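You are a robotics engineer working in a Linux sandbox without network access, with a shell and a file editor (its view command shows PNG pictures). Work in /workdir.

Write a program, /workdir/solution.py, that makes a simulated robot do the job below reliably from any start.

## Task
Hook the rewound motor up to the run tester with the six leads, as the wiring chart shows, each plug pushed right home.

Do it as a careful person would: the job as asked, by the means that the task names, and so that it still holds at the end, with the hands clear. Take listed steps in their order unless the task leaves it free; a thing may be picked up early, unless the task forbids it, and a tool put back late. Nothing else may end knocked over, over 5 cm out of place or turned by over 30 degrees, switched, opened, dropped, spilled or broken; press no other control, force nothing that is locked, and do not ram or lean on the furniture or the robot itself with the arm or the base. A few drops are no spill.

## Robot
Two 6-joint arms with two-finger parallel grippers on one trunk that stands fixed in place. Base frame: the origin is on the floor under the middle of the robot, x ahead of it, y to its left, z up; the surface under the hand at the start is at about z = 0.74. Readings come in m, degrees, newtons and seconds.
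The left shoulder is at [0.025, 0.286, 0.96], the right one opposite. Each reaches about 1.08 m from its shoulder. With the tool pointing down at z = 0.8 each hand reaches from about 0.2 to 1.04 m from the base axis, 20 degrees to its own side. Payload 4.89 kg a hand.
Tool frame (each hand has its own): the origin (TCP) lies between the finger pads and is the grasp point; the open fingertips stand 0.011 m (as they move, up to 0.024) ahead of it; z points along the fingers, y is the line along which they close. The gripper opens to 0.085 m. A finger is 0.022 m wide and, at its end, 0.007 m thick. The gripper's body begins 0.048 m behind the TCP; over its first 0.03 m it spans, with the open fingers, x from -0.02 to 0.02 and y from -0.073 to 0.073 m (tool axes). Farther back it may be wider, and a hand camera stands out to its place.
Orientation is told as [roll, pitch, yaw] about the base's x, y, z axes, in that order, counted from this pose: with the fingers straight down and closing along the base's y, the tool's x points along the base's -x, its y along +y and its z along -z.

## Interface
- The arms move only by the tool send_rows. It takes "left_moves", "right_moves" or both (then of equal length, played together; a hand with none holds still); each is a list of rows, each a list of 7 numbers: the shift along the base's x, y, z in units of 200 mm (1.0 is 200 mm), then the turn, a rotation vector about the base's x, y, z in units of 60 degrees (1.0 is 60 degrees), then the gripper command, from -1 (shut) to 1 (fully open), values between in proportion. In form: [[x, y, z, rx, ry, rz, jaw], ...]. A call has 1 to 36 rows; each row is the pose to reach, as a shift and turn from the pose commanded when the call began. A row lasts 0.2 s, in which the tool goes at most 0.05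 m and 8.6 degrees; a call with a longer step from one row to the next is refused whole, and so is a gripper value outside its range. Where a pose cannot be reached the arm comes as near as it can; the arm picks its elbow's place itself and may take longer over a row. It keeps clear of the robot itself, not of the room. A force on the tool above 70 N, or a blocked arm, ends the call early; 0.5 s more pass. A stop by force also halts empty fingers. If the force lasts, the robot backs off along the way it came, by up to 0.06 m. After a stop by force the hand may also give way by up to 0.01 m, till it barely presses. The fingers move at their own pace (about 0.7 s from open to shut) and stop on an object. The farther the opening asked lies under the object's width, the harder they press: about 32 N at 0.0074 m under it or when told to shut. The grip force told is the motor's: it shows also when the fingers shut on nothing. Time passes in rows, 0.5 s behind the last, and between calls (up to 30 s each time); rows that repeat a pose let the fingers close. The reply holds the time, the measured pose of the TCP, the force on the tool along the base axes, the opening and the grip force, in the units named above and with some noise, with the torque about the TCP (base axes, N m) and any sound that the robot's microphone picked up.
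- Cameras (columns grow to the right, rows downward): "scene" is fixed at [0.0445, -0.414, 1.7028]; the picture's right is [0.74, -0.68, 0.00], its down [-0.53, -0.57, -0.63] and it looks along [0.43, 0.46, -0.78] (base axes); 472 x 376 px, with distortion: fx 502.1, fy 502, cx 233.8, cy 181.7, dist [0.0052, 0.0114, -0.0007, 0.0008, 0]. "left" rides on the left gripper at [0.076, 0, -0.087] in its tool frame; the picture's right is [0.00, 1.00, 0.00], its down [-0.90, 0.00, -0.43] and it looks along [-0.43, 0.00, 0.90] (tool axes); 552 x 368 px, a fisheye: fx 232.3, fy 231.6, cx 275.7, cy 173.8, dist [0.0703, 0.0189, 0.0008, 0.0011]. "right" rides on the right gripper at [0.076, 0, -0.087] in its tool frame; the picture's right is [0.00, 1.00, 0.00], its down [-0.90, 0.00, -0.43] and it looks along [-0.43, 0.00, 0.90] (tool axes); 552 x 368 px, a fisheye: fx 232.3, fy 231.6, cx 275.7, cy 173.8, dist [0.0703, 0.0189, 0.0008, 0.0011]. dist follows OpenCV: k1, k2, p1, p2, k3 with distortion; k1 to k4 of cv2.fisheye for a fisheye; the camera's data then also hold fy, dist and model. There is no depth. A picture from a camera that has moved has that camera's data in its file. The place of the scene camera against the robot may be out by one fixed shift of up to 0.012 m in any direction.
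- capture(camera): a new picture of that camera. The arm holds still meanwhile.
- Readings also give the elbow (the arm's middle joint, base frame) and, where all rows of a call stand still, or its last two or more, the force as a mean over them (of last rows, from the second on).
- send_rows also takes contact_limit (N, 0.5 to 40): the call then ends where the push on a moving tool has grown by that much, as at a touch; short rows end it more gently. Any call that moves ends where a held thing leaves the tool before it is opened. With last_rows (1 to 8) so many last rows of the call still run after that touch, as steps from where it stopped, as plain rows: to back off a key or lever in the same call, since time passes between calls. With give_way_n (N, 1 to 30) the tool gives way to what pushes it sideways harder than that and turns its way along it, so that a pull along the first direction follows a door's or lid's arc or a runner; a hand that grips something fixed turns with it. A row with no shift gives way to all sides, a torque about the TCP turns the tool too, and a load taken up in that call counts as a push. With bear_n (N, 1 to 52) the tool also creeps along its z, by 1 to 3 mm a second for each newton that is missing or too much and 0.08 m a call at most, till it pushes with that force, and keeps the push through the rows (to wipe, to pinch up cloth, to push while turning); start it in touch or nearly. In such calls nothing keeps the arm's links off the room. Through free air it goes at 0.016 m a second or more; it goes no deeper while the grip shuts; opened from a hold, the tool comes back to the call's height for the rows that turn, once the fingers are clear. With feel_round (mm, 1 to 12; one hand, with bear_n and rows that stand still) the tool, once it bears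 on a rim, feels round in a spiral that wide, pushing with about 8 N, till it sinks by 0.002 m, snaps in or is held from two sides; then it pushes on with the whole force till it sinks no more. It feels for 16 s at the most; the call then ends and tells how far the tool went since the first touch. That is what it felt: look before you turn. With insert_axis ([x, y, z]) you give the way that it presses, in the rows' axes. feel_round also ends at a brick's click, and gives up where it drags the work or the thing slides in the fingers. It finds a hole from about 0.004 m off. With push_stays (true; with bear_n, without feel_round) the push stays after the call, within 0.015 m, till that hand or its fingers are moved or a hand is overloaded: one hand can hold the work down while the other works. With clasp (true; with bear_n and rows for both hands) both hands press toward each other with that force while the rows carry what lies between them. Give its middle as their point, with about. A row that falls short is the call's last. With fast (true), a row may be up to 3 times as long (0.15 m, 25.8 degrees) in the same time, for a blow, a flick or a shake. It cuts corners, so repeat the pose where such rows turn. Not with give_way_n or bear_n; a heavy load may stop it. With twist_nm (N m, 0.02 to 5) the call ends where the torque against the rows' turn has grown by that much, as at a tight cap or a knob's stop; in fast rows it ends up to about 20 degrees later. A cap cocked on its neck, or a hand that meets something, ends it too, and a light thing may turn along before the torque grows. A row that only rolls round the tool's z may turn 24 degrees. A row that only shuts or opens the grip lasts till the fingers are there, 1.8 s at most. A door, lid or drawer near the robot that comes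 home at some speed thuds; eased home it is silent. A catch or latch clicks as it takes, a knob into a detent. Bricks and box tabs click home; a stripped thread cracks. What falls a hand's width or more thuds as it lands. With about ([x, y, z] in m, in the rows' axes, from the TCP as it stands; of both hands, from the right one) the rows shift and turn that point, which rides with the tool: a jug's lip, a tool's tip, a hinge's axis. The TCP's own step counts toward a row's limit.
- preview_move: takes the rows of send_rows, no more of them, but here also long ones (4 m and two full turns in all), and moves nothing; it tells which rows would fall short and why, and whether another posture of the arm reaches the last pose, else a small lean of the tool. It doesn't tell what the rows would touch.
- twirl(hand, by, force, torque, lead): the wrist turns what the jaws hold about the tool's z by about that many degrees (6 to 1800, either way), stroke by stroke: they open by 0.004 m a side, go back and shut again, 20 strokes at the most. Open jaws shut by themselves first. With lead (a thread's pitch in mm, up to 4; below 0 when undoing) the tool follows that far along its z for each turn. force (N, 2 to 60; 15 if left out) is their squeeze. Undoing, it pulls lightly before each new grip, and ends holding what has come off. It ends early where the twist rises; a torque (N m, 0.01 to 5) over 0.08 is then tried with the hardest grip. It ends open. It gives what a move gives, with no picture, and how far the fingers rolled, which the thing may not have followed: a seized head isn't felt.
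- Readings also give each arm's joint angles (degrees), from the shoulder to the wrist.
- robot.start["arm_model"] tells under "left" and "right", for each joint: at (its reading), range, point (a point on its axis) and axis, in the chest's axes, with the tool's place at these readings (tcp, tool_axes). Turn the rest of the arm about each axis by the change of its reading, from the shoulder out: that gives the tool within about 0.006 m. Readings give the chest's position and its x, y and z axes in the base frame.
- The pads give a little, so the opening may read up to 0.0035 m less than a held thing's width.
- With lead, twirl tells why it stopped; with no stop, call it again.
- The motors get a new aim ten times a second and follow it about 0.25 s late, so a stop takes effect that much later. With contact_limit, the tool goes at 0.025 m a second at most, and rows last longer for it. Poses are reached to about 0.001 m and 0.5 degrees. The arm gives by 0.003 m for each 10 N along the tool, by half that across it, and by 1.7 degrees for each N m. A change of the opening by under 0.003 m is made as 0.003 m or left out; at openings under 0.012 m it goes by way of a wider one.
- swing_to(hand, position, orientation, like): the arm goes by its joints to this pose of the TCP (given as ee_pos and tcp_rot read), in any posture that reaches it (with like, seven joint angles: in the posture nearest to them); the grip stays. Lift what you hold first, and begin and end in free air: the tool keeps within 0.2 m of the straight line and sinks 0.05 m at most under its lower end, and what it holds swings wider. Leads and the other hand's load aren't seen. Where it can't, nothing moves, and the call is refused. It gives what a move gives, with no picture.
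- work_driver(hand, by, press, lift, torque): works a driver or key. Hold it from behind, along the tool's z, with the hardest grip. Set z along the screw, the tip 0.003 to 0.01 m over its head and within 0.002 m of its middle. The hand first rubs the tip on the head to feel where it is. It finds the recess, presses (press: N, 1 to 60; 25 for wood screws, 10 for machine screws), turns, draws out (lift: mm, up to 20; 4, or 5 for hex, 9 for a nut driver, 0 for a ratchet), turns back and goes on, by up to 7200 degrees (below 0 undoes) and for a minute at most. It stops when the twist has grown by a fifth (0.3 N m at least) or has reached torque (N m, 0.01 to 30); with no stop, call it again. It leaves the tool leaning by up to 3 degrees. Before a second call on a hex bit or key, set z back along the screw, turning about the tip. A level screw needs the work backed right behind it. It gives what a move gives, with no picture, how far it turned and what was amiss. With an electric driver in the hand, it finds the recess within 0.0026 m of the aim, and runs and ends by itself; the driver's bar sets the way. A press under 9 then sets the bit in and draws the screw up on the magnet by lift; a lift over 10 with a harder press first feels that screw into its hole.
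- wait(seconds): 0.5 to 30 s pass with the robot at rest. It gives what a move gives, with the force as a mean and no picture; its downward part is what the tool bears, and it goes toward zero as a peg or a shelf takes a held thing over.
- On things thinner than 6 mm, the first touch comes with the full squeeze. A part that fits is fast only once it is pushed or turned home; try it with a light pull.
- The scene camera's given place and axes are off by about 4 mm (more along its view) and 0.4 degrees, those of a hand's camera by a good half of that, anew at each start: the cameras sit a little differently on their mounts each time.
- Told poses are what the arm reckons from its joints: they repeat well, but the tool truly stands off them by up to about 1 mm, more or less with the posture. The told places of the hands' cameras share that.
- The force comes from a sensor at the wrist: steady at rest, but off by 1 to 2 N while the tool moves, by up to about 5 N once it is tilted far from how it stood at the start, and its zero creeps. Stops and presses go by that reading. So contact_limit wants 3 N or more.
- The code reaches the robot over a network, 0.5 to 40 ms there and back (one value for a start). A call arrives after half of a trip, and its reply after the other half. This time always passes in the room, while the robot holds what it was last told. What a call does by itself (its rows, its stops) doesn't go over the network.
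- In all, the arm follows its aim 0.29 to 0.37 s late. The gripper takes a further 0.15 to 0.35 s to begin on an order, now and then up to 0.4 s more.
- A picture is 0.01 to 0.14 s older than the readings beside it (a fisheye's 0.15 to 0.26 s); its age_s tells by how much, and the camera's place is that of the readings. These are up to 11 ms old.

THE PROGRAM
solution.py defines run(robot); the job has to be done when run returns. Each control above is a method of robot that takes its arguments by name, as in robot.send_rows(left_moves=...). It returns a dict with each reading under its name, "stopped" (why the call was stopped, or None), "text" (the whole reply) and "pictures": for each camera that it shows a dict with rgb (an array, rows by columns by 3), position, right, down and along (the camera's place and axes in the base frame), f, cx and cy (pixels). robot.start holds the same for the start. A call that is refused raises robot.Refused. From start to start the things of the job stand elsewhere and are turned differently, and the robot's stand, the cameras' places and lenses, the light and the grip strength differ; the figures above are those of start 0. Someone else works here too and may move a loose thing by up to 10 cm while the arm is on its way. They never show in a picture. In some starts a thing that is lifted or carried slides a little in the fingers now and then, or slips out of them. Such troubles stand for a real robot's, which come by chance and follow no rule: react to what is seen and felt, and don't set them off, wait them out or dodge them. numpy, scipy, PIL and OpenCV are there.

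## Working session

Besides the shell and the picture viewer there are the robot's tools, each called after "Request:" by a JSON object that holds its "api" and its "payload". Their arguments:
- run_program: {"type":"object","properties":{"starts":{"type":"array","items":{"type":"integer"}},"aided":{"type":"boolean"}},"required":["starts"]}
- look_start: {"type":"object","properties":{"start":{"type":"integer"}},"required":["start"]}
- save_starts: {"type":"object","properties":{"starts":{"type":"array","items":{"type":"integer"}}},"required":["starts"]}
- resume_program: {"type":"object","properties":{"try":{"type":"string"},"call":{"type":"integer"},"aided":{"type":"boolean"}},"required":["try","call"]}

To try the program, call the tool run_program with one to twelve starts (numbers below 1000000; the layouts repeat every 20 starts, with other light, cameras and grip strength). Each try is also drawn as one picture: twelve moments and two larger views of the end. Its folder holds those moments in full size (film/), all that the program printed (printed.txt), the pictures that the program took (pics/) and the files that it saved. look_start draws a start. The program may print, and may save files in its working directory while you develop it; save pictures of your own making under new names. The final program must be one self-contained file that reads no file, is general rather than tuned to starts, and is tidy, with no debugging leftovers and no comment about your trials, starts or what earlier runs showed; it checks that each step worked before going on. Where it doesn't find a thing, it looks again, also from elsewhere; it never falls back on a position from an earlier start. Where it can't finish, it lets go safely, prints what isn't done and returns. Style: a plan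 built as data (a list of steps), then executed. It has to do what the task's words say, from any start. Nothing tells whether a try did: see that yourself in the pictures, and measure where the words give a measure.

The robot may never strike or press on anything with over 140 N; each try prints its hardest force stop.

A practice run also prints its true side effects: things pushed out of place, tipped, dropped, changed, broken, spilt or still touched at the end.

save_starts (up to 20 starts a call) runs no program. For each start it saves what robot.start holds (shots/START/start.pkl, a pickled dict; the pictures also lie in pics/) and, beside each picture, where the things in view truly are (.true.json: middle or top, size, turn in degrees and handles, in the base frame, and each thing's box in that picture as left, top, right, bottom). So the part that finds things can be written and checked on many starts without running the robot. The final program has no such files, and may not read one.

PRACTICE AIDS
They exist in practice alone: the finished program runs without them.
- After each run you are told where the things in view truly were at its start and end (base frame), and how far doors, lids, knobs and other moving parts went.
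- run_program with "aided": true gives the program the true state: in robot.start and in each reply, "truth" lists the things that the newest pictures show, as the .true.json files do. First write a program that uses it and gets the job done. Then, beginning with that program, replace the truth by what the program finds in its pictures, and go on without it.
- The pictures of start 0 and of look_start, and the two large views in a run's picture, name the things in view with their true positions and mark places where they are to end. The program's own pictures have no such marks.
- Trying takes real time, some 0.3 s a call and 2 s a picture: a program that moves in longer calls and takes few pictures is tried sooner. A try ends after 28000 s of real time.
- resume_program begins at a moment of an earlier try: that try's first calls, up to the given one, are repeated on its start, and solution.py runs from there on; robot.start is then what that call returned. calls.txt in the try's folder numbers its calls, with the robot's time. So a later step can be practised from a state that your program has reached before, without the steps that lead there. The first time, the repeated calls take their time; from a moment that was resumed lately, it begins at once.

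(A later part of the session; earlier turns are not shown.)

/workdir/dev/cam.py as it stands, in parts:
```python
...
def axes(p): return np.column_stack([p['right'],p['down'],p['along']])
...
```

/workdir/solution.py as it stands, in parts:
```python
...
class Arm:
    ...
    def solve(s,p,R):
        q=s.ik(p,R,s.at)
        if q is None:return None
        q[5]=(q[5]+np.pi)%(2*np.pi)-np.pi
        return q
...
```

```bash
cd /workdir; mkdir -p src; cat > src/10_head.py <<'E'
"""Hook the motor up to the run tester with the six leads."""
from collections import namedtuple

import cv2
import numpy as np
from scipy.optimize import least_squares
from scipy.spatial.transform import Rotation

# ---------------------------------------------------------------- the things of the job (metres)

TABLE = 0.74
PLUG_RADIUS, PIN, BODY, TAIL = 0.006, 0.016, 0.028, 0.010
CORD = 0.004
DISC_RADIUS = 0.009
COLOURS = ("red", "yellow", "green", "blue", "white")

# A device's frame: origin amid its sockets, x away from the robot, y to the left.
# Sockets are name: (x, y, colour); boxes are (x from, x to, y from, y to, height).
Model = namedtuple("Model", "height inward sockets boxes")
MODELS = {
    "motor": Model(
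        0.151, (0, 0, -1),
        {"U": (-0.023, 0.042, "red"), "V": (-0.023, 0.0, "yellow"), "W": (-0.023, -0.042, "blue"),
         "EARTH": (0.023, 0.042, "green"), "P1": (0.023, 0.0, "white"), "P2": (0.023, -0.042, "white")},
        ((-0.046, 0.056, -0.067, 0.067, 0.151), (-0.066, 0.072, -0.118, 0.082, 0.125),
         (-0.008, 0.014, 0.082, 0.122, 0.075))),
    "tester": Model(
        0.052, (1, 0, 0),
        {"L1": (0, 0.090, "red"), "L2": (0, 0.054, "yellow"), "L3": (0, 0.018, "blue"),
         "PE": (0, -0.018, "green"), "T1": (0, -0.054, "white"), "T2": (0, -0.090, "white")},
        ((0.0, 0.14, -0.114, 0.114, 0.12),)),
}

# ---------------------------------------------------------------- geometry

UP = np.array([0.0, 0.0, 1.0])


def unit(v):
    v = np.asarray(v, float)
    return v / np.linalg.norm(v)


def heading(degrees):
    return np.array([np.cos(np.radians(degrees)), np.sin(np.radians(degrees)), 0.0])


def bearing(v):
    return float(np.degrees(np.arctan2(v[1], v[0])))


def wrap(degrees):
    return (degrees + 180.0) % 360.0 - 180.0


def turn(vector):
    """The rotation matrix of a rotation vector in radians."""
    return cv2.Rodrigues(np.asarray(vector, float))[0]


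def turn_between(a, b):
    """The rotation vector, in radians, that takes orientation a to orientation b."""
    return Rotation.from_matrix(b @ a.T).as_rotvec()


def tool_frame(z, towards_x):
    z = unit(z)
    x = unit(towards_x - z * (towards_x @ z))
    return np.column_stack([x, np.cross(z, x), z])


class Device:
    """The motor or the tester, standing on the table at (x, y) and turned by yaw degrees."""

    def __init__(self, name, x, y, yaw):
        self.name, self.model = name, MODELS[name]
        self.pose = np.array([x, y, yaw], float)
        self.origin = np.array([x, y, TABLE])
        self.axes = np.column_stack([heading(yaw), heading(yaw + 90), UP])
        self.inward = self.axes @ self.model.inward
        across = self.axes[:, 1]
        self.face_axes = across, np.cross(self.inward, across)

    def point(self, x, y, height=0.0):
        return self.origin + self.axes @ (x, y, height)

    def socket(self, name):
        x, y, _ = self.model.sockets[name]
        return self.point(x, y, self.model.height)

    def corners(self):
        return [np.array([self.point(x, y, z) for x in b[:2] for y in b[2:4] for z in (0, b[4])])
                for b in self.model.boxes]

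    def distance(self, points):
        """The distance of each point from the device's boxes."""
        local = (np.atleast_2d(points) - self.origin) @ self.axes
        gaps = [np.maximum(np.maximum((b[0], b[2], -1) - local, local - (b[1], b[3], b[4])), 0)
                for b in self.model.boxes]
        return np.min([np.linalg.norm(g, axis=1) for g in gaps], axis=0)

E
cat > src/20_view.py <<'E'

# ---------------------------------------------------------------- pictures

class View:
    """A picture and its camera; mount is the camera's measured error (shift, turn) in its own axes."""

    def __init__(self, picture, mount=np.zeros(6), rgb=None):
        self.picture = picture
        told = Rotation.from_matrix(
            np.column_stack([picture["right"], picture["down"], picture["along"]])).as_matrix()
        self.position = np.asarray(picture["position"]) + told @ mount[:3]
        self.axes = told @ turn(mount[3:])
        self.rgb = white_balanced(picture["rgb"]) if rgb is None else rgb

    def remounted(self, mount):
        return View(self.picture, mount, self.rgb)

    def project(self, points):
        p, k = self.picture, self.picture["dist"]
        x, y, z = np.moveaxis((points - self.position) @ self.axes, -1, 0)
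        radius = np.hypot(x, y) + 1e-9
        angle = np.arctan2(radius, z)
        if p["model"] == "fisheye":
            s = angle ** 2
            bent = angle * (1 + s * (k[0] + s * (k[1] + s * (k[2] + s * k[3]))))
        else:
            flat = np.tan(np.minimum(angle, 1.2))
            bent = flat * (1 + flat ** 2 * (k[0] + flat ** 2 * k[1]))
        return np.stack([p["cx"] + p["f"] * bent * x / radius, p["cy"] + p["fy"] * bent * y / radius], -1)

    def sample(self, points):
        """The colours at a two-dimensional array of points; black outside the picture."""
        pixels = self.project(points).astype(np.float32)
        return np.maximum(cv2.remap(self.rgb, pixels[..., 0], pixels[..., 1], cv2.INTER_CUBIC), 0)


class Grid:
    """A level raster: rows run along x, columns along y."""

    def __init__(self, x_range, y_range, z, step):
        self.xs, self.ys = np.arange(*x_range, step), np.arange(*y_range, step)
        self.z, self.step, self.shape = z, step, (len(self.xs), len(self.ys))

    def points(self):
        x, y = np.meshgrid(self.xs, self.ys, indexing="ij")
        return np.stack([x, y, np.full_like(x, self.z)], -1)

    def pixel(self, points):
        points = np.asarray(points)
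        return np.stack([points[..., 1] - self.ys[0], points[..., 0] - self.xs[0]], -1) / self.step

    def point(self, column, row):
        return np.array([self.xs[0] + row * self.step, self.ys[0] + column * self.step, self.z])

    def read(self, image, points):
        pixels = self.pixel(points).astype(np.float32)
        flat = pixels.reshape(-1, pixels.shape[-2], 2)
        return cv2.remap(image, flat[..., 0], flat[..., 1], cv2.INTER_LINEAR).reshape(pixels.shape[:-1])

    def blur(self, image, width):
        return cv2.GaussianBlur(image, (0, 0), width / self.step)

    def disc(self, diameter):
        size = int(diameter / self.step) | 1
        return cv2.getStructuringElement(cv2.MORPH_ELLIPSE, (size, size))


def white_balanced(rgb):
    """The picture scaled so that its many grey surfaces come out neutral."""
    rgb = rgb.astype(np.float32)
    pixels = rgb[::3, ::3].reshape(-1, 3)
    pixels = pixels[(pixels.min(1) > 70) & (pixels.max(1) < 245)]
    gain = np.ones(3, np.float32)
    for tolerance in (0.25, 0.14, 0.09):
        scaled = pixels * gain
        grey = pixels[np.ptp(scaled, axis=1) < tolerance * scaled.max(1)]
        if len(grey) > 100:
            gain = np.median(grey.mean(1, keepdims=True) / grey, axis=0).astype(np.float32)
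    return rgb * gain


def tints(rgb):
    """How strongly each pixel shows each of the leads' four hues, about 1 for the pure hue."""
    r, g, b = np.moveaxis(rgb, -1, 0)
    top = np.maximum(np.maximum(r, g), b) + 20
    return {"red": (r - g - 1.5 * np.abs(g - b)) / top / 0.45,
            "yellow": (g - b - 0.8 * np.abs(r - g)) / top / 0.42,
            "green": (g - np.maximum(r, b)) / top / 0.32,
            "blue": np.minimum((b - r) / 0.58, (b - g) / 0.36) / top}


# ---------------------------------------------------------------- finding the devices

def search_device(name, views):
    """Likely places of a device, best first, from the pattern of its coloured sockets."""
    model = MODELS[name]
    grid = Grid((0.3, 1.0), (-0.55, 0.6), TABLE + model.height, 0.003)
    points = grid.points()
    maps = {colour: 0 for colour in COLOURS[:4]}
    for view in views:
        for colour, tint in tints(view.sample(points)).items():
            tint = np.clip(tint, 0, 1)
            spot = grid.blur(tint, 0.004) - grid.blur(tint, 0.013)
            maps[colour] = maps[colour] + cv2.dilate(np.clip(spot, 0, 0.35), grid.disc(0.009))
    found = []
    for yaw in range(-45, 46, 3):
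        device, score = Device(name, 0, 0, yaw), 0
        for socket, (_, _, colour) in model.sockets.items():
            if colour != "white":
                shift = np.rint(device.socket(socket)[:2] / grid.step).astype(int)
                score = score + np.sqrt(np.roll(maps[colour], tuple(-shift), (0, 1)))
        row, column = np.unravel_index(np.argmax(score), score.shape)
        found.append((score[row, column], Device(name, *grid.point(column, row)[:2], yaw)))
    best = []
    for _, device in sorted(found, key=lambda f: -f[0]):
        if all(np.linalg.norm(device.origin - other.origin) > 0.02 for other in best):
            best.append(device)
    return best[:3]


def find_disc(view, device, socket, reach):
    """The pixel of a socket's centre, from the round edge of its disc, or None."""
    centre, (u, v) = device.socket(socket), device.face_axes
    sight = view.position - centre
    if -sight @ device.inward < 0.17 * np.linalg.norm(sight):
        return None
    step, half = 0.0004, int((reach + 0.015) / 0.0004)
    ticks = np.arange(-half, half + 1) * step
    patch = view.sample(centre + ticks[None, :, None] * u + ticks[:, None, None] * v)
    patch = cv2.GaussianBlur(patch, (0, 0), 1.0)
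    angles = np.linspace(0, 2 * np.pi, 40, endpoint=False)
    spokes = np.column_stack([np.cos(angles), np.sin(angles)])
    colour = device.model.sockets[socket][2]
    if colour != "white":
        image = np.clip(tints(patch)[colour], 0, 1.3)
    else:
        image = patch.min(-1) / (np.percentile(patch.min(-1), 95) + 1)

    def along_spokes(places, radii):
        at = (places[:, None, None] + radii[None, None, :, None] / step * spokes[None, :, None]).astype(np.float32)
        flat = at.reshape(len(places), -1, 2)
        return cv2.remap(image, flat[..., 0], flat[..., 1], cv2.INTER_LINEAR).reshape(at.shape[:-1])

    offsets = np.arange(-reach, reach + 1e-6, 0.0008) / step
    places = half + np.stack(np.meshgrid(offsets, offsets), -1).reshape(-1, 2)
    faint = colour == "white" and device.name == "tester"
    if faint:
        rings = along_spokes(places, np.array([0.001, 0.006]))
        scores = np.sort(rings[..., 1], axis=1)[:, 8] - rings[..., 0].mean(1)
    else:
        rings = along_spokes(places, DISC_RADIUS + np.array([-0.002, 0.002]))
        scores = np.minimum(rings[..., 0] - rings[..., 1], 0.5).mean(1)
    place = places[np.argmax(scores)]
    if scores.max() < 0.15:
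        return None
    radii = np.arange(0.0005, 0.006, 0.0002) if faint else np.arange(0.0062, 0.012, 0.0002)
    for _ in range(2):
        slope = np.gradient(along_spokes(place[None], radii)[0], axis=1) * (1 if faint else -1)
        weights = np.maximum(slope - 0.5 * slope.max(1, keepdims=True), 0) + 1e-9
        edge = weights @ radii / weights.sum(1)
        sharp = slope.max(1) > 0.25 * np.percentile(slope.max(1), 75)
        if sharp.sum() < 24:
            return None
        terms = np.column_stack([spokes, np.ones(len(spokes))])[sharp]
        fit = least_squares(lambda c: (terms @ c - edge[sharp]) / 0.0003, [0, 0, np.median(edge)], loss="cauchy")
        place = place + fit.x[:2] / step
    if (np.abs(fit.fun) < 2).sum() < 24 or abs(fit.x[2] - (0.0026 if faint else DISC_RADIUS)) > 0.0012:
        return None
    x, y = (place - half) * step
    return view.project(centre + x * u + y * v)


def find_discs(view, device, reach):
    """(view, socket, pixel) for each socket whose disc shows within reach of its expected place."""
    found = [(view, socket, find_disc(view, device, socket, reach)) for socket in device.model.sockets]
    return [f for f in found if f[2] is not None]


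def misfit(device, sightings):
    return np.array([view.project(device.socket(socket)) - pixel for view, socket, pixel in sightings])


def fit_device(device, sightings, stiffness=0.02):
    """The device where the sightings put it, and the number of sightings that agree."""
    if not sightings:
        return device, 0

    def residuals(pose):
        drift = (pose - device.pose) * (1000, 1000, 1) * stiffness
        return np.r_[misfit(Device(device.name, *pose), sightings).ravel(), drift]

    pose = least_squares(residuals, device.pose, x_scale=(0.001, 0.001, 1), loss="soft_l1").x
    pose = least_squares(residuals, pose, x_scale=(0.001, 0.001, 1), loss="cauchy").x
    fitted = Device(device.name, *pose)
    return fitted, int((np.linalg.norm(misfit(fitted, sightings), axis=1) < 3).sum())


def locate_device(name, views):
    """The device as found in these views without any earlier knowledge, or None."""
    fits = [fit_device(guess, [s for view in views for s in find_discs(view, guess, 0.009)])
            for guess in search_device(name, views)]
    device, agreeing = max(fits, key=lambda fit: fit[1])
    return device if agreeing >= 4 else None

E
cat > tmp/a.py <<'E'
import glob,pickle,time
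for f in sorted(glob.glob('src/[12]*.py')):exec(open(f).read())
np.set_printoptions(precision=3,suppress=True)
for s in range(12):
  vs=[View(pickle.load(open(f,'rb'))['pic']) for f in sorted(glob.glob(f'runs/006_start{s}/c_00[1234]*.pkl'))]
  t=time.time();o=[]
  for n in MODELS:
    fits=[fit_device(g,[x for v in vs for x in find_discs(v,g,.009)])+(g,) for g in search_device(n,vs)]
    o.append((fits[0][2].pose,fits[0][0].pose,[f[1] for f in fits]))
  print(s,*o[0],*o[1],round(time.time()-t,1))
E
python3 tmp/a.py
```

```text
0 [ 0.543  0.182 -9.   ] [ 0.545  0.187 -4.996] [10, 1, 3] [ 0.519 -0.085 12.   ] [ 0.519 -0.087 12.894] [8, 0, 0] 0.6
1 [0.714 0.119 9.   ] [ 0.712  0.114 12.888] [6, 1, 2] [ 0.663 -0.145  3.   ] [ 0.661 -0.145  2.547] [23, 1, 0] 0.7
2 [ 0.645  0.083 -3.   ] [ 0.647  0.087 -2.914] [5, 0, 2] [ 0.603 -0.19  12.   ] [ 0.601 -0.189 12.439] [15, 0, 1] 0.7
3 [  0.675   0.119 -12.   ] [ 0.68   0.125 -6.13 ] [5, 1, 1] [ 0.633 -0.133 -6.   ] [ 0.633 -0.133 -5.065] [23, 1, 0] 0.7
4 [0.69  0.215 3.   ] [ 0.692  0.217 12.213] [7, 1, 3] [ 0.6   -0.037 -3.   ] [ 0.602 -0.036 -4.942] [14, 0, 0] 0.8
5 [  0.615   0.08  -18.   ] [ 0.615  0.08  -8.669] [7, 0, 0] [ 0.591 -0.178 -3.   ] [ 0.592 -0.177 -1.884] [19, 0, 0] 0.7
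6 [0.681 0.083 9.   ] [0.683 0.08  1.961] [5, 1, 0] [ 0.636 -0.187 -6.   ] [ 0.636 -0.185 -4.435] [22, 0, 0] 0.7
7 [  0.567   0.125 -27.   ] [  0.568   0.129 -17.539] [9, 2, 1] [ 0.546 -0.145 -6.   ] [ 0.547 -0.148 -4.341] [12, 1, 0] 0.7
8 [ 0.63   0.152 -6.   ] [0.63  0.155 5.547] [8, 0, 0] [ 0.603 -0.094  0.   ] [ 0.603 -0.093 -1.062] [17, 1, 1] 0.7
9 [ 0.549  0.17  -3.   ] [0.55  0.175 7.438] [10, 1, 0] [ 0.507 -0.082  3.   ] [ 0.504 -0.082  2.484] [10, 1, 1] 0.6
10 [ 0.753  0.161 -9.   ] [ 0.755  0.161 -1.453] [4, 0, 0] [ 0.735 -0.091  3.   ] [ 0.736 -0.093  2.1  ] [17, 1, 0] 0.6
11 [0.747 0.215 3.   ] [ 0.743  0.211 -2.415] [7, 2, 3] [ 0.63  -0.049  3.   ] [ 0.628 -0.046  1.755] [17, 0, 0] 0.7
```

```bash
cd /workdir; cat > tmp/a.py <<'E'
import glob,pickle,time
for f in sorted(glob.glob('src/[12]*.py')):exec(open(f).read())
np.set_printoptions(precision=3,suppress=True)
import sys;sys.path.insert(0,'dev')
import cam
W=[]
for s in range(12):
  vs=[View(pickle.load(open(f,'rb'))['pic']) for f in sorted(glob.glob(f'runs/006_start{s}/c_00*.pkl'))]
  st=pickle.load(open(f'shots/{s}/start.pkl','rb'))
  vs+=[View(st['pictures'][c]) for c in st['pictures']]
  g=Grid((.1,1.25),(-.9,.9),TABLE,.003);P=g.points()
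  I=np.array([v.sample(P) for v in vs]);I[I.max(-1)<55]=np.nan
  im=np.nan_to_num(np.nanmedian(I,0))
  im=np.clip(im,0,255).astype(np.uint8)[:,:,::-1].copy()
  for x in np.arange(.2,1.21,.2):
    r=int((x-.1)/.003);cv2.line(im,(0,r),(600,r),(255,0,255))
  for y in np.arange(-.8,.81,.2):
    r=int((y+.9)/.003);cv2.line(im,(r,0),(r,600),(255,0,255))
  W.append(im[::-1,::-1])
cv2.imwrite('tmp/m.png',np.vstack([np.hstack(W[i*3:i*3+3]) for i in range(4)]))
E
python3 tmp/a.py 2>/dev/null
```

```text
(no output)
```

View /workdir/tmp/m.png

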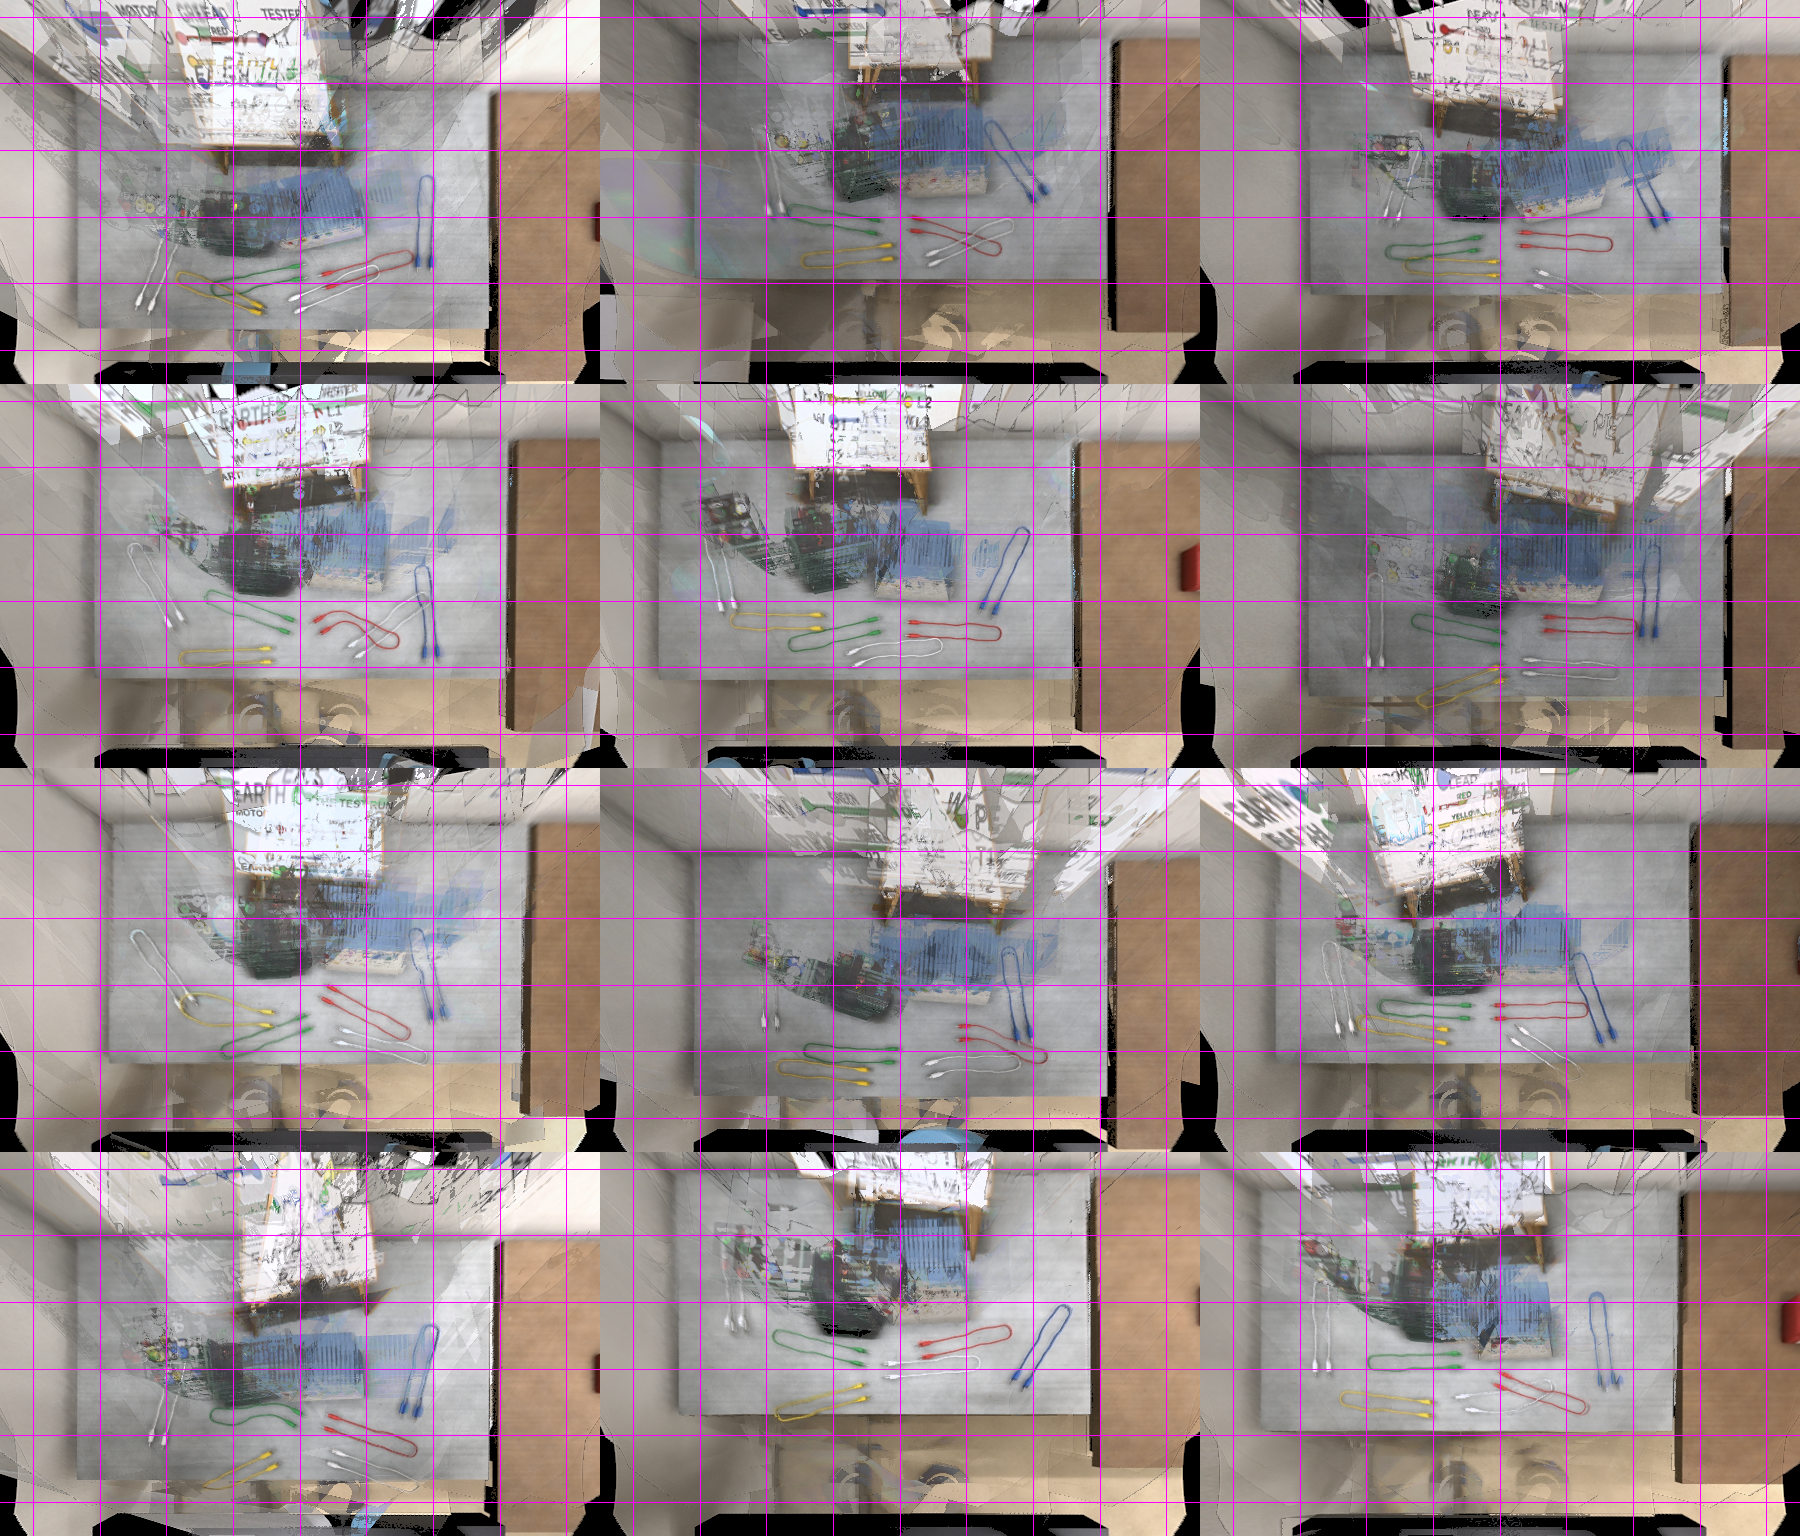

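```bash
cd /workdir
cat > src/40_arm.py <<'E'

# ---------------------------------------------------------------- the arms

JOINTS = [0, 1, 3, 4, 5, 6]
TOOL_DOWN = np.diag([-1.0, 1.0, -1.0])
FULL_OPENING = 0.085
CAMERA = np.array([0.076, 0.0, -0.087])
FINGER_CORNER = np.array([-0.011, 0.0, 0.0235])
# Balls (x, y, z, radius) that cover the nearly shut gripper; the first FINGER_BALLS are its fingertips.
FINGER_BALLS = 4
GRIPPER = np.array(
    [(0, s * y, z, r) for y, z, r in ((0.008, 0.012, 0.012), (0.012, -0.010, 0.014), (0.026, -0.027, 0.015),
                                      (0.040, -0.044, 0.014), (0.053, -0.062, 0.015), (0.028, -0.072, 0.024))
     for s in (-1, 1)]
    + [(0, 0, -0.10, 0.04), (0, 0, -0.14, 0.04), (0, 0, -0.18, 0.043), (0, 0, -0.242, 0.06),
       (0.083, 0, -0.102, 0.028), (0.05, 0, -0.12, 0.015)])

Pose = namedtuple("Pose", "position rotation")


def shifted(pose, shift):
    return Pose(pose.position + shift, pose.rotation)


class Kinematics:
    """One arm's joints, in the posture family that it starts in."""

    def __init__(self, start, side):
        model, chest = start["arm_model"][side], np.array(start["chest position"])
        self.home = np.radians(model["at"])[JOINTS]
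        self.limits = np.radians(model["range"])[JOINTS]
        self.points = np.array(model["point"])[JOINTS] + chest
        self.axes = np.array([unit(model["axis"][j]) for j in JOINTS])
        self.tool = Pose(np.array(model["tcp"]) + chest,
                         Rotation.from_matrix(np.array(model["tool_axes"]).T).as_matrix())

    def forward(self, joints):
        """The tool's pose, and a point on and the direction of each joint's axis."""
        rotation, shift, points, axes = np.eye(3), np.zeros(3), np.empty((6, 3)), np.empty((6, 3))
        for i, change in enumerate(joints - self.home):
            points[i], axes[i] = rotation @ self.points[i] + shift, rotation @ self.axes[i]
            rotation = rotation @ turn(self.axes[i] * change)
            shift = points[i] - rotation @ self.points[i]
        return Pose(rotation @ self.tool.position + shift, rotation @ self.tool.rotation), points, axes

    def inverse(self, pose, near=None):
        """The joints that reach the pose well inside their ranges, or None."""
        joints = np.array(self.home if near is None else near)
        for _ in range(40):
            now, points, axes = self.forward(joints)
            error = np.r_[pose.position - now.position, 0.3 * cv2.Rodrigues(pose.rotation @ now.rotation.T)[0][:, 0]]
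            if np.linalg.norm(error) < 2e-4:
                if near is None:
                    joints[5] = np.radians(wrap(np.degrees(joints[5])))
                margin = np.minimum(joints - self.limits[:, 0], self.limits[:, 1] - joints)
                regular = joints[2] > np.radians(22) and np.radians(22) < joints[4] < np.radians(158)
                return joints if regular and margin.min() > np.radians(2.5) else None
            jacobian = np.vstack([np.cross(axes, now.position - points).T, 0.3 * axes.T])
            change = np.linalg.solve(jacobian.T @ jacobian + 1e-4 * np.eye(6), jacobian.T @ error)
            joints += change * min(1, 0.5 / np.abs(change).max())
        return None

    def balls(self, joints):
        """Balls (x, y, z, radius) that cover the gripper and the arm."""
        pose, points, axes = self.forward(joints)
        gripper = np.column_stack([pose.position + GRIPPER[:, :3] @ pose.rotation.T, GRIPPER[:, 3]])
        upper_end = points[2] + axes[1] * ((points[1] - points[2]) @ axes[1])
        links = [(points[1], upper_end, 0.07, 5), (points[2], points[3], 0.06, 7), (points[3], points[4], 0.06, 3)]
        return np.vstack([gripper] + [np.column_stack([np.linspace(a, b, n), np.full(n, radius)])
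                                      for a, b, radius, n in links])


class Hand:
    """One arm: what it was last told and what it last read."""

    def __init__(self, robot, side):
        self.side, self.arm = side, Kinematics(robot.start, side)
        self.mount = np.zeros(6)
        self.read(robot.start)
        self.pose, self.jaw = self.measured, 2 * min(self.opening / FULL_OPENING, 1) - 1

    def read(self, reply):
        side = self.side
        rotation = Rotation.from_euler("xyz", reply[side + "_tcp_rot"], degrees=True).as_matrix() @ TOOL_DOWN
        self.measured = Pose(np.array(reply[side + "_ee_pos"]), rotation)
        self.joints = np.radians(reply[side + "_joint angles"])[JOINTS]
        self.force = np.array(reply[side + "_ft_force"])
        self.opening = reply[side + "_opening"]

    def set_opening(self, opening):
        self.jaw = 2 * opening / FULL_OPENING - 1

    def rows(self, poses):
        return [[*((pose.position - self.pose.position) / 0.2).tolist(),
                 *(np.degrees(turn_between(self.pose.rotation, pose.rotation)) / 60).tolist(), float(self.jaw)]
                for pose in poses]

    def astray(self):
        """Whether the tool stands noticeably off the pose that it was told."""
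        return (np.linalg.norm(self.measured.position - self.pose.position) > 0.01
                or np.linalg.norm(turn_between(self.measured.rotation, self.pose.rotation)) > np.radians(4))


def between(a, b, share):
    return Pose(a.position + (b.position - a.position) * share,
                turn(turn_between(a.rotation, b.rotation) * share) @ a.rotation)


def paced(poses, step=0.04, angle=8.0):
    """Evenly spaced rows along a line of poses, none longer than step metres or angle degrees."""
    marks = np.cumsum([0] + [max(np.linalg.norm(b.position - a.position) / step,
                                 np.degrees(np.linalg.norm(turn_between(a.rotation, b.rotation))) / angle, 1e-6)
                             for a, b in zip(poses, poses[1:])])
    places = np.interp(np.linspace(0, marks[-1], int(np.ceil(marks[-1])) + 1)[1:], marks, np.arange(len(poses)))
    firsts = np.minimum(places.astype(int), len(poses) - 2)
    return [between(poses[i], poses[i + 1], place - i) for i, place in zip(firsts, places)]


def facing(azimuth, tilt):
    """The tool leaning tilt degrees from straight down, its fingers and its camera towards the azimuth."""
    ahead, tilt = heading(azimuth), np.radians(tilt)
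    return tool_frame(ahead * np.sin(tilt) - UP * np.cos(tilt), ahead)


def viewpoint(target, distance, rotation):
    """The pose from which the hand's camera sees the target in the part of the picture free of fingers."""
    return Pose(target - rotation @ (CAMERA + distance * np.array([-0.21, 0, 0.98])), rotation)

E
cat > src/50_cell.py <<'E'

# ---------------------------------------------------------------- moving about the bench

class Setback(Exception):
    """A step did not work this time."""


class Cell:
    """Both hands, what is known to stand on the bench, and safe moves among it."""

    def __init__(self, robot):
        self.robot = robot
        self.hands = {side: Hand(robot, side) for side in ("left", "right")}
        self.devices = {}
        self.plugged = {}

    def other(self, hand):
        return self.hands["right" if hand.side == "left" else "left"]

    def middle(self):
        return np.mean([device.origin for device in self.devices.values()], axis=0)

    def look(self, hand):
        return View(self.robot.capture(camera=hand.side)["pictures"][hand.side], hand.mount)

    def play(self, paths, **options):
        """Send each hand along its rows of poses; returns the reply."""
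        count = max(len(path) for path in paths.values())
        calls = -(-count // 36)
        size = -(-count // calls)
        for first in range(0, count, size):
            parts = {hand: [path[min(i, len(path) - 1)] for i in range(first, min(first + size, count))]
                     for hand, path in paths.items()}
            reply = self.robot.send_rows(**{hand.side + "_moves": hand.rows(part) for hand, part in parts.items()},
                                         **options)
            for hand in self.hands.values():
                hand.read(reply)
            for hand, part in parts.items():
                hand.pose = part[-1]
                if reply["stopped"] or "bear_n" in options or hand.astray():
                    hand.pose = hand.measured
            if reply["stopped"]:
                break
        return reply

    def move(self, hand, *poses, step=0.04, rest=0, **options):
        """Move straight through the poses and stay there for rest more rows."""
        return self.play({hand: paced([hand.pose, *poses], step) + [poses[-1]] * rest}, **options)

    def set_fingers(self, hand, opening):
        hand.set_opening(opening)
        return self.play({hand: [hand.pose]})

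    def clearance(self, hand, joints, fingers=True, cords=False):
        """The least gap between the arm and the room, the devices, the plugs in them and the other arm."""
        balls = hand.arm.balls(joints)
        centres, radii = balls[:, :3], balls[:, 3]
        gaps = [centres[FINGER_BALLS:, 2] - radii[FINGER_BALLS:] - TABLE]
        other = self.other(hand)
        others = other.arm.balls(other.joints)
        gaps.append((np.linalg.norm(centres[:, None] - others[:, :3], axis=2) - others[:, 3]).min(1) - radii - 0.02)
        if len(self.devices) == len(MODELS):
            x, y, z = (centres - self.middle()).T
            chart = np.column_stack([0.17 + 0.25 * np.maximum(z - 0.1, 0) - x, np.abs(y) - 0.28, z - 0.48])
            gaps += [np.linalg.norm(np.maximum(chart, 0), axis=1) - radii, 0.675 - y - radii, 0.45 - x - radii]
        first = 0 if fingers else FINGER_BALLS
        centres, radii = centres[first:], radii[first:]
        gaps += [device.distance(centres) - radii for device in self.devices.values()]
        for name, socket in self.plugged:
            device = self.devices[name]
            for out, radius in [(0.008, 0.007), (0.022, 0.007), (0.034, 0.005)] + [(0.055, 0.025)] * cords:
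                gaps.append(np.linalg.norm(centres - device.socket(socket) + out * device.inward, axis=1)
                            - radii - radius)
        return min(gap.min() for gap in gaps)

    def route(self, hand, goal, height):
        """A line of poses to the goal that keeps clear of everything and crosses at that height or more."""
        start, first, last = hand.pose, hand.joints, hand.arm.inverse(goal)
        if last is None:
            raise Setback("a pose is out of reach")
        shares = np.linspace(0, 1, 13)
        blends = [first + (last - first) * share for share in shares]
        rotations = [hand.arm.forward(joints)[0].rotation for joints in blends]
        rotations[0], rotations[-1] = start.rotation, goal.rotation
        ends = [self.clearance(hand, joints, cords=True) for joints in (first, last)]
        best, best_gap = None, -np.inf
        for rise, bow in [(0, 0), (0.04, 0), (0.02, 0.06), (0.08, 0), (0.08, 0.08), (0.13, 0), (0.13, 0.12),
                          (0.2, 0), (0.2, 0.12), (0.28, 0.06)]:
            a, b = (np.r_[p.position[:2], max(p.position[2], height + rise)] for p in (start, goal))
            crossing = [Pose(a + (b - a) * share + np.sin(np.pi * share) * np.array([-bow, 0, rise / 2]), rotation)
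                        for share, rotation in zip(shares, rotations)]
            line = [start, between(start, crossing[0], 0.5), *crossing, between(crossing[-1], goal, 0.5), goal]
            gap, joints = np.inf, first
            for i, pose in enumerate(line[1:-1]):
                joints = hand.arm.inverse(pose, joints)
                if joints is None:
                    gap = -np.inf
                    break
                wanted = min(0.015, ends[0] - 0.002 if i < 3 else 1, ends[1] - 0.002 if i > len(line) - 6 else 1)
                gap = min(gap, self.clearance(hand, joints, cords=True) - wanted)
            if gap > best_gap:
                best, best_gap = line, gap
            if gap >= 0:
                break
        if best_gap < -0.012:
            raise Setback("no clear way for the %s hand" % hand.side)
        return best

    def travel(self, goals, height=TABLE + 0.1, rest=2):
        """Take each hand to its goal by a clear route."""
        paths = {hand: paced(self.route(hand, goal, height)) + [goal] * rest for hand, goal in goals.items()}
        reply = self.play(paths)
        for hand, goal in goals.items():
            if reply["stopped"] or np.linalg.norm(hand.measured.position - goal.position) > 0.01:
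                raise Setback("the %s hand did not arrive: %s" % (hand.side, reply["stopped"]))

    def park(self, hand):
        side = 1 if hand.side == "left" else -1
        goal = Pose(np.array([0.36, 0.36 if side > 0 else -0.60, 1.24]), facing(180, 0))
        if np.linalg.norm(hand.pose.position - goal.position) > 0.02:
            self.travel({hand: goal}, rest=0)

E
cat > dev/hooks.py <<'E'

# ---- dev hooks
import time, pickle, sys
_T0=time.time();_LOG=open('log.txt','w');_N=[0,0,0.]
def log(*a):
    _LOG.write(f'[{time.time()-_T0:5.0f}s c{_N[0]} t={_N[2]}] '+' '.join(str(x) for x in a)+'\n');_LOG.flush()
np.set_printoptions(precision=4,suppress=True,linewidth=200)
class Spy:
    def __init__(s,r): s.r=r;s.start=r.start;s.Refused=r.Refused;s.last=r.start
    def __getattr__(s,n):
        f=getattr(s.r,n)
        def g(**k):
            r=f(**k);_N[0]+=1
            if 't' in r:_N[2]=r['t'];s.last=r
            if n=='capture':
                c=k['camera'];p=dict(r['pictures'][c]);log('cap',c)
                p.pop('rgb');pickle.dump(dict(pic=p,last={a:b for a,b in s.last.items() if a!='pictures'},state=_STATE()),open(f'c_{_N[0]:03d}_{c}.pkl','wb'))
            else:
                hs=[h for h in('left','right') if h+'_moves' in k]
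                x=' '.join(f"{h[0].upper()}{len(k[h+'_moves'])} p={r[h+'_ee_pos']} r={r[h+'_tcp_rot']} F={r[h+'_ft_force']} o={r[h+'_opening']}" for h in hs if h+'_ee_pos' in r)
                ex=[l[:110] for l in r['text'].split('\n') if not l.startswith(('left_','right_','chest','t:','left joints','right joints'))]
                log(' ',n[:4],x,{a:b for a,b in k.items() if 'moves' not in a and a!='insert_axis'} or '',ex or '')
            return r
        return g
_CELL=[None]
def _STATE():
    c=_CELL[0]
    if c is None:return None
    return dict(mounts={s:h.mount for s,h in c.hands.items()},devices={n:d.pose for n,d in c.devices.items()},plugged=list(c.plugged))
_ci=Cell.__init__
def _init(s,robot,*a,**k): _ci(s,robot,*a,**k);_CELL[0]=s
Cell.__init__=_init
E
cat > dev/e6.py <<'E'
def run(robot):
    c=Cell(Spy(robot));L,R=c.hands['left'],c.hands['right']
    vs=[]
    for x in(.44,.58):
        c.travel({L:Pose(np.array([x,.21,1.04]),facing(180,0)),R:Pose(np.array([x,-.21,1.04]),facing(180,0))})
        vs+=[c.look(L),c.look(R)]
    for n in MODELS:c.devices[n]=locate_device(n,vs)
    m,t=c.devices['motor'],c.devices['tester'];mp=m.point(0,0,.151);tp=t.point(0,0,.052)
    for h,s in((L,1),(R,-1)):
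        c.park(c.other(h));h.set_opening(.02)
        def down(az,a): return tool_frame(heading(az)*np.cos(np.radians(a))-UP*np.sin(np.radians(a)),-UP)
        for tg,d,rot in [(mp,.2,facing(180,0)),(mp,.17,down(325 if s>0 else 345,55)),(mp,.17,facing(180-s*70,12)),(mp,.17,facing(180-s*110,30)),(mp,.17,facing(180-s*150,12)),
            (tp-.055*t.inward,.16,facing(t.pose[2],40)),(tp-.07*t.inward,.2,facing(t.pose[2]+s*50,25)),(tp-.04*t.inward,.22,facing(180,-25))]:
            try:c.travel({h:viewpoint(tg,d,rot)});c.look(h)
            except Setback as e:log('skip',e);print('skip',h.side,e)
E
cat > dev/load.py <<'E'
import glob,pickle,time,sys,os
for f in sorted(glob.glob('/workdir/src/*.py')):exec(compile(open(f).read(),f,'exec'))
np.set_printoptions(precision=4,suppress=True,linewidth=200)
def loadc(f):
    d=pickle.load(open(f,'rb'))
    if 'rgb' not in d['pic']:
        a,b=os.path.split(f);n,c=b[2:-4].split('_')
        off=int(open(a+'/off').read()) if os.path.exists(a+'/off') else 0
        d['pic']['rgb']=cv2.imread(f'{a}/pics/{int(n)+off:03d}_{c}.png')[:,:,::-1].copy()
    d['side']=f[:-4].split('_')[-1]
    return d
E
cat src/*.py dev/hooks.py dev/e6.py > solution.py
```

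```text
(no output)
```

Request:
{"api": "run_program", "payload": {"starts": [12,13,14,15]}}

```text
start 12: the program ran to its end; ended at 57 s after 34 calls; force stops 0; side effects: none; picture: runs/007_start12/film.png
truly, at the start (base frame, m): red lead middle [0.53, -0.18, 0.745]; red plug middle [0.488, -0.033, 0.746], turned -177.0 degrees; red plug middle [0.527, -0.031, 0.746], turned 4.0 degrees; yellow lead middle [0.412, 0.298, 0.742]; yellow plug middle [0.428, 0.148, 0.746], turned -2.0 degrees; yellow plug middle [0.388, 0.149, 0.746], turned 179.0 degrees; blue lead middle [0.679, -0.296, 0.742]; blue plug middle [0.529, -0.316, 0.746], turned -90.0 degrees; blue plug middle [0.529, -0.276, 0.746], turned 92.0 degrees; green lead middle [0.549, 0.22, 0.742]; green plug middle [0.567, 0.068, 0.746], turned -12.0 degrees; green plug middle [0.528, 0.076, 0.746], turned 169.0 degrees; white lead middle [0.485, -0.142, 0.742]; white plug middle [0.402, -0.015, 0.746], turned -155.0 degrees; white plug middle [0.438, 0.002, 0.746], turned 27.0 degrees; white lead middle [0.736, 0.527, 0.742]
truly, at the end (base frame, m): red lead middle [0.53, -0.18, 0.745]; red plug middle [0.488, -0.033, 0.746], turned -177.0 degrees; red plug middle [0.527, -0.031, 0.746], turned 4.0 degrees; yellow lead middle [0.412, 0.298, 0.742]; yellow plug middle [0.428, 0.148, 0.746], turned -2.0 degrees; yellow plug middle [0.388, 0.149, 0.746], turned 179.0 degrees; blue lead middle [0.679, -0.296, 0.742]; blue plug middle [0.529, -0.316, 0.746], turned -90.0 degrees; blue plug middle [0.529, -0.276, 0.746], turned 92.0 degrees; green lead middle [0.549, 0.22, 0.742]; green plug middle [0.567, 0.068, 0.746], turned -12.0 degrees; green plug middle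 [0.528, 0.076, 0.746], turned 169.0 degrees; white lead middle [0.485, -0.142, 0.742]; white plug middle [0.402, -0.015, 0.746], turned -155.0 degrees; white plug middle [0.438, 0.002, 0.746], turned 27.0 degrees; white lead middle [0.736, 0.527, 0.742]
skip right a pose is out of reach
skip right a pose is out of reach
skip right a pose is out of reach

start 13: the program ran to its end; ended at 56 s after 36 calls; force stops 0; side effects: none; picture: runs/007_start13/film.png
truly, at the start (base frame, m): red lead middle [0.493, -0.173, 0.742]; red plug middle [0.448, -0.036, 0.746], turned -155.0 degrees; red plug middle [0.484, -0.019, 0.746], turned 26.0 degrees; yellow lead middle [0.298, 0.256, 0.742]; yellow plug middle [0.357, 0.117, 0.746], turned 15.0 degrees; yellow plug middle [0.318, 0.107, 0.746], turned -164.0 degrees; blue lead middle [0.672, -0.378, 0.742]; blue plug middle [0.522, -0.358, 0.746], turned -106.0 degrees; blue plug middle [0.533, -0.319, 0.746], turned 75.0 degrees; green lead middle [0.418, 0.199, 0.742]; green plug middle [0.466, 0.056, 0.746], turned 11.0 degrees; green plug middle [0.427, 0.048, 0.746], turned -168.0 degrees; white lead middle [0.305, -0.229, 0.742]; white plug middle [0.309, -0.078, 0.746], turned 171.0 degrees; white plug middle [0.348, -0.084, 0.746], turned -8.0 degrees; white lead middle [0.644, 0.519, 0.742]
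truly, at the end (base frame, m): red lead middle [0.493, -0.173, 0.742]; red plug middle [0.448, -0.036, 0.746], turned -155.0 degrees; red plug middle [0.484, -0.019, 0.746], turned 26.0 degrees; yellow lead middle [0.298, 0.256, 0.742]; yellow plug middle [0.357, 0.117, 0.746], turned 15.0 degrees; yellow plug middle [0.318, 0.107, 0.746], turned -164.0 degrees; blue lead middle [0.672, -0.378, 0.742]; blue plug middle [0.522, -0.358, 0.746], turned -106.0 degrees; blue plug middle [0.533, -0.319, 0.746], turned 75.0 degrees; green lead middle [0.418, 0.199, 0.742]; green plug middle [0.466, 0.056, 0.746], turned 11.0 degrees; green plug middle [0.427, 0.048, 0.746], turned -168.0 degrees; white lead middle [0.305, -0.229, 0.742]; white plug middle [0.309, -0.078, 0.746], turned 171.0 degrees; white plug middle [0.348, -0.084, 0.746], turned -8.0 degrees; white lead middle [0.644, 0.519, 0.742]
skip right a pose is out of reach
skip right a pose is out of reach

start 14: the program ran to its end; ended at 59 s after 38 calls; force stops 0; side effects: none; picture: runs/007_start14/film.png
truly, at the start (base frame, m): red lead middle [0.465, -0.207, 0.742]; red plug middle [0.414, -0.064, 0.746], turned -168.0 degrees; red plug middle [0.453, -0.056, 0.746], turned 13.0 degrees; yellow lead middle [0.338, 0.226, 0.742]; yellow plug middle [0.364, 0.077, 0.746], turned 2.0 degrees; yellow plug middle [0.324, 0.076, 0.746], turned -177.0 degrees; blue lead middle [0.638, -0.387, 0.742]; blue plug middle [0.506, -0.459, 0.746], turned -69.0 degrees; blue plug middle [0.492, -0.422, 0.746], turned 112.0 degrees; green lead middle [0.444, 0.17, 0.742]; green plug middle [0.453, 0.019, 0.746], turned -4.0 degrees; green plug middle [0.413, 0.022, 0.746], turned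 177.0 degrees; white lead middle [0.303, -0.179, 0.742]; white plug middle [0.325, -0.029, 0.746], turned 164.0 degrees; white plug middle [0.364, -0.04, 0.746], turned -15.0 degrees; white lead middle [0.525, 0.349, 0.742]
truly, at the end (base frame, m): red lead middle [0.465, -0.207, 0.742]; red plug middle [0.414, -0.064, 0.746], turned -168.0 degrees; red plug middle [0.453, -0.056, 0.746], turned 13.0 degrees; yellow lead middle [0.338, 0.226, 0.742]; yellow plug middle [0.364, 0.077, 0.746], turned 2.0 degrees; yellow plug middle [0.324, 0.076, 0.746], turned -177.0 degrees; blue lead middle [0.638, -0.387, 0.742]; blue plug middle [0.506, -0.459, 0.746], turned -69.0 degrees; blue plug middle [0.492, -0.422, 0.746], turned 112.0 degrees; green lead middle [0.444, 0.17, 0.742]; green plug middle [0.453, 0.019, 0.746], turned -4.0 degrees; green plug middle [0.413, 0.022, 0.746], turned 177.0 degrees; white lead middle [0.303, -0.179, 0.742]; white plug middle [0.325, -0.029, 0.746], turned 164.0 degrees; white plug middle [0.364, -0.04, 0.746], turned -15.0 degrees; white lead middle [0.525, 0.349, 0.742]
skip left no clear way for the left hand

start 15: the program ran to its end; ended at 57 s after 36 calls; force stops 0; side effects: none; picture: runs/007_start15/film.png
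truly, at the start (base frame, m): red lead middle [0.54, -0.324, 0.742]; red plug middle [0.531, -0.179, 0.746], turned -173.0 degrees; red plug middle [0.57, -0.174, 0.746], turned 9.0 degrees; yellow lead middle [0.509, 0.113, 0.742]; yellow plug middle [0.559, -0.03, 0.746], turned 10.0 degrees; yellow plug middle [0.519, -0.038, 0.746], turned -167.0 degrees; blue lead middle [0.701, -0.46, 0.742]; blue plug middle [0.559, -0.408, 0.746], turned -118.0 degrees; blue plug middle [0.578, -0.372, 0.746], turned 63.0 degrees; green lead middle [0.58, 0.216, 0.743]; green plug middle [0.56, 0.066, 0.746], turned -15.0 degrees; green plug middle [0.522, 0.077, 0.746], turned 82.0 degrees; white lead middle [0.374, -0.138, 0.739]; white plug middle [0.42, 0.006, 0.746], turned -26.0 degrees; white plug middle [0.456, -0.012, 0.746], turned -26.0 degrees; white lead middle [0.593, 0.309, 0.743]
truly, at the end (base frame, m): red lead middle [0.54, -0.324, 0.742]; red plug middle [0.531, -0.179, 0.746], turned -173.0 degrees; red plug middle [0.57, -0.174, 0.746], turned 9.0 degrees; yellow lead middle [0.509, 0.113, 0.742]; yellow plug middle [0.559, -0.03, 0.746], turned 10.0 degrees; yellow plug middle [0.519, -0.038, 0.746], turned -167.0 degrees; blue lead middle [0.701, -0.46, 0.742]; blue plug middle [0.559, -0.408, 0.746], turned -118.0 degrees; blue plug middle [0.578, -0.372, 0.746], turned 63.0 degrees; green lead middle [0.58, 0.216, 0.743]; green plug middle [0.56, 0.066, 0.746], turned -15.0 degrees; green plug middle [0.522, 0.077, 0.746], turned 82.0 degrees; white lead middle [0.374, -0.138, 0.739]; white plug middle [0.42, 0.006, 0.746], turned -26.0 degrees; white plug middle [0.456, -0.012, 0.746], turned -26.0 degrees; white lead middle [0.593, 0.309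, 0.743]
skip right a pose is out of reach
skip right a pose is out of reach
```

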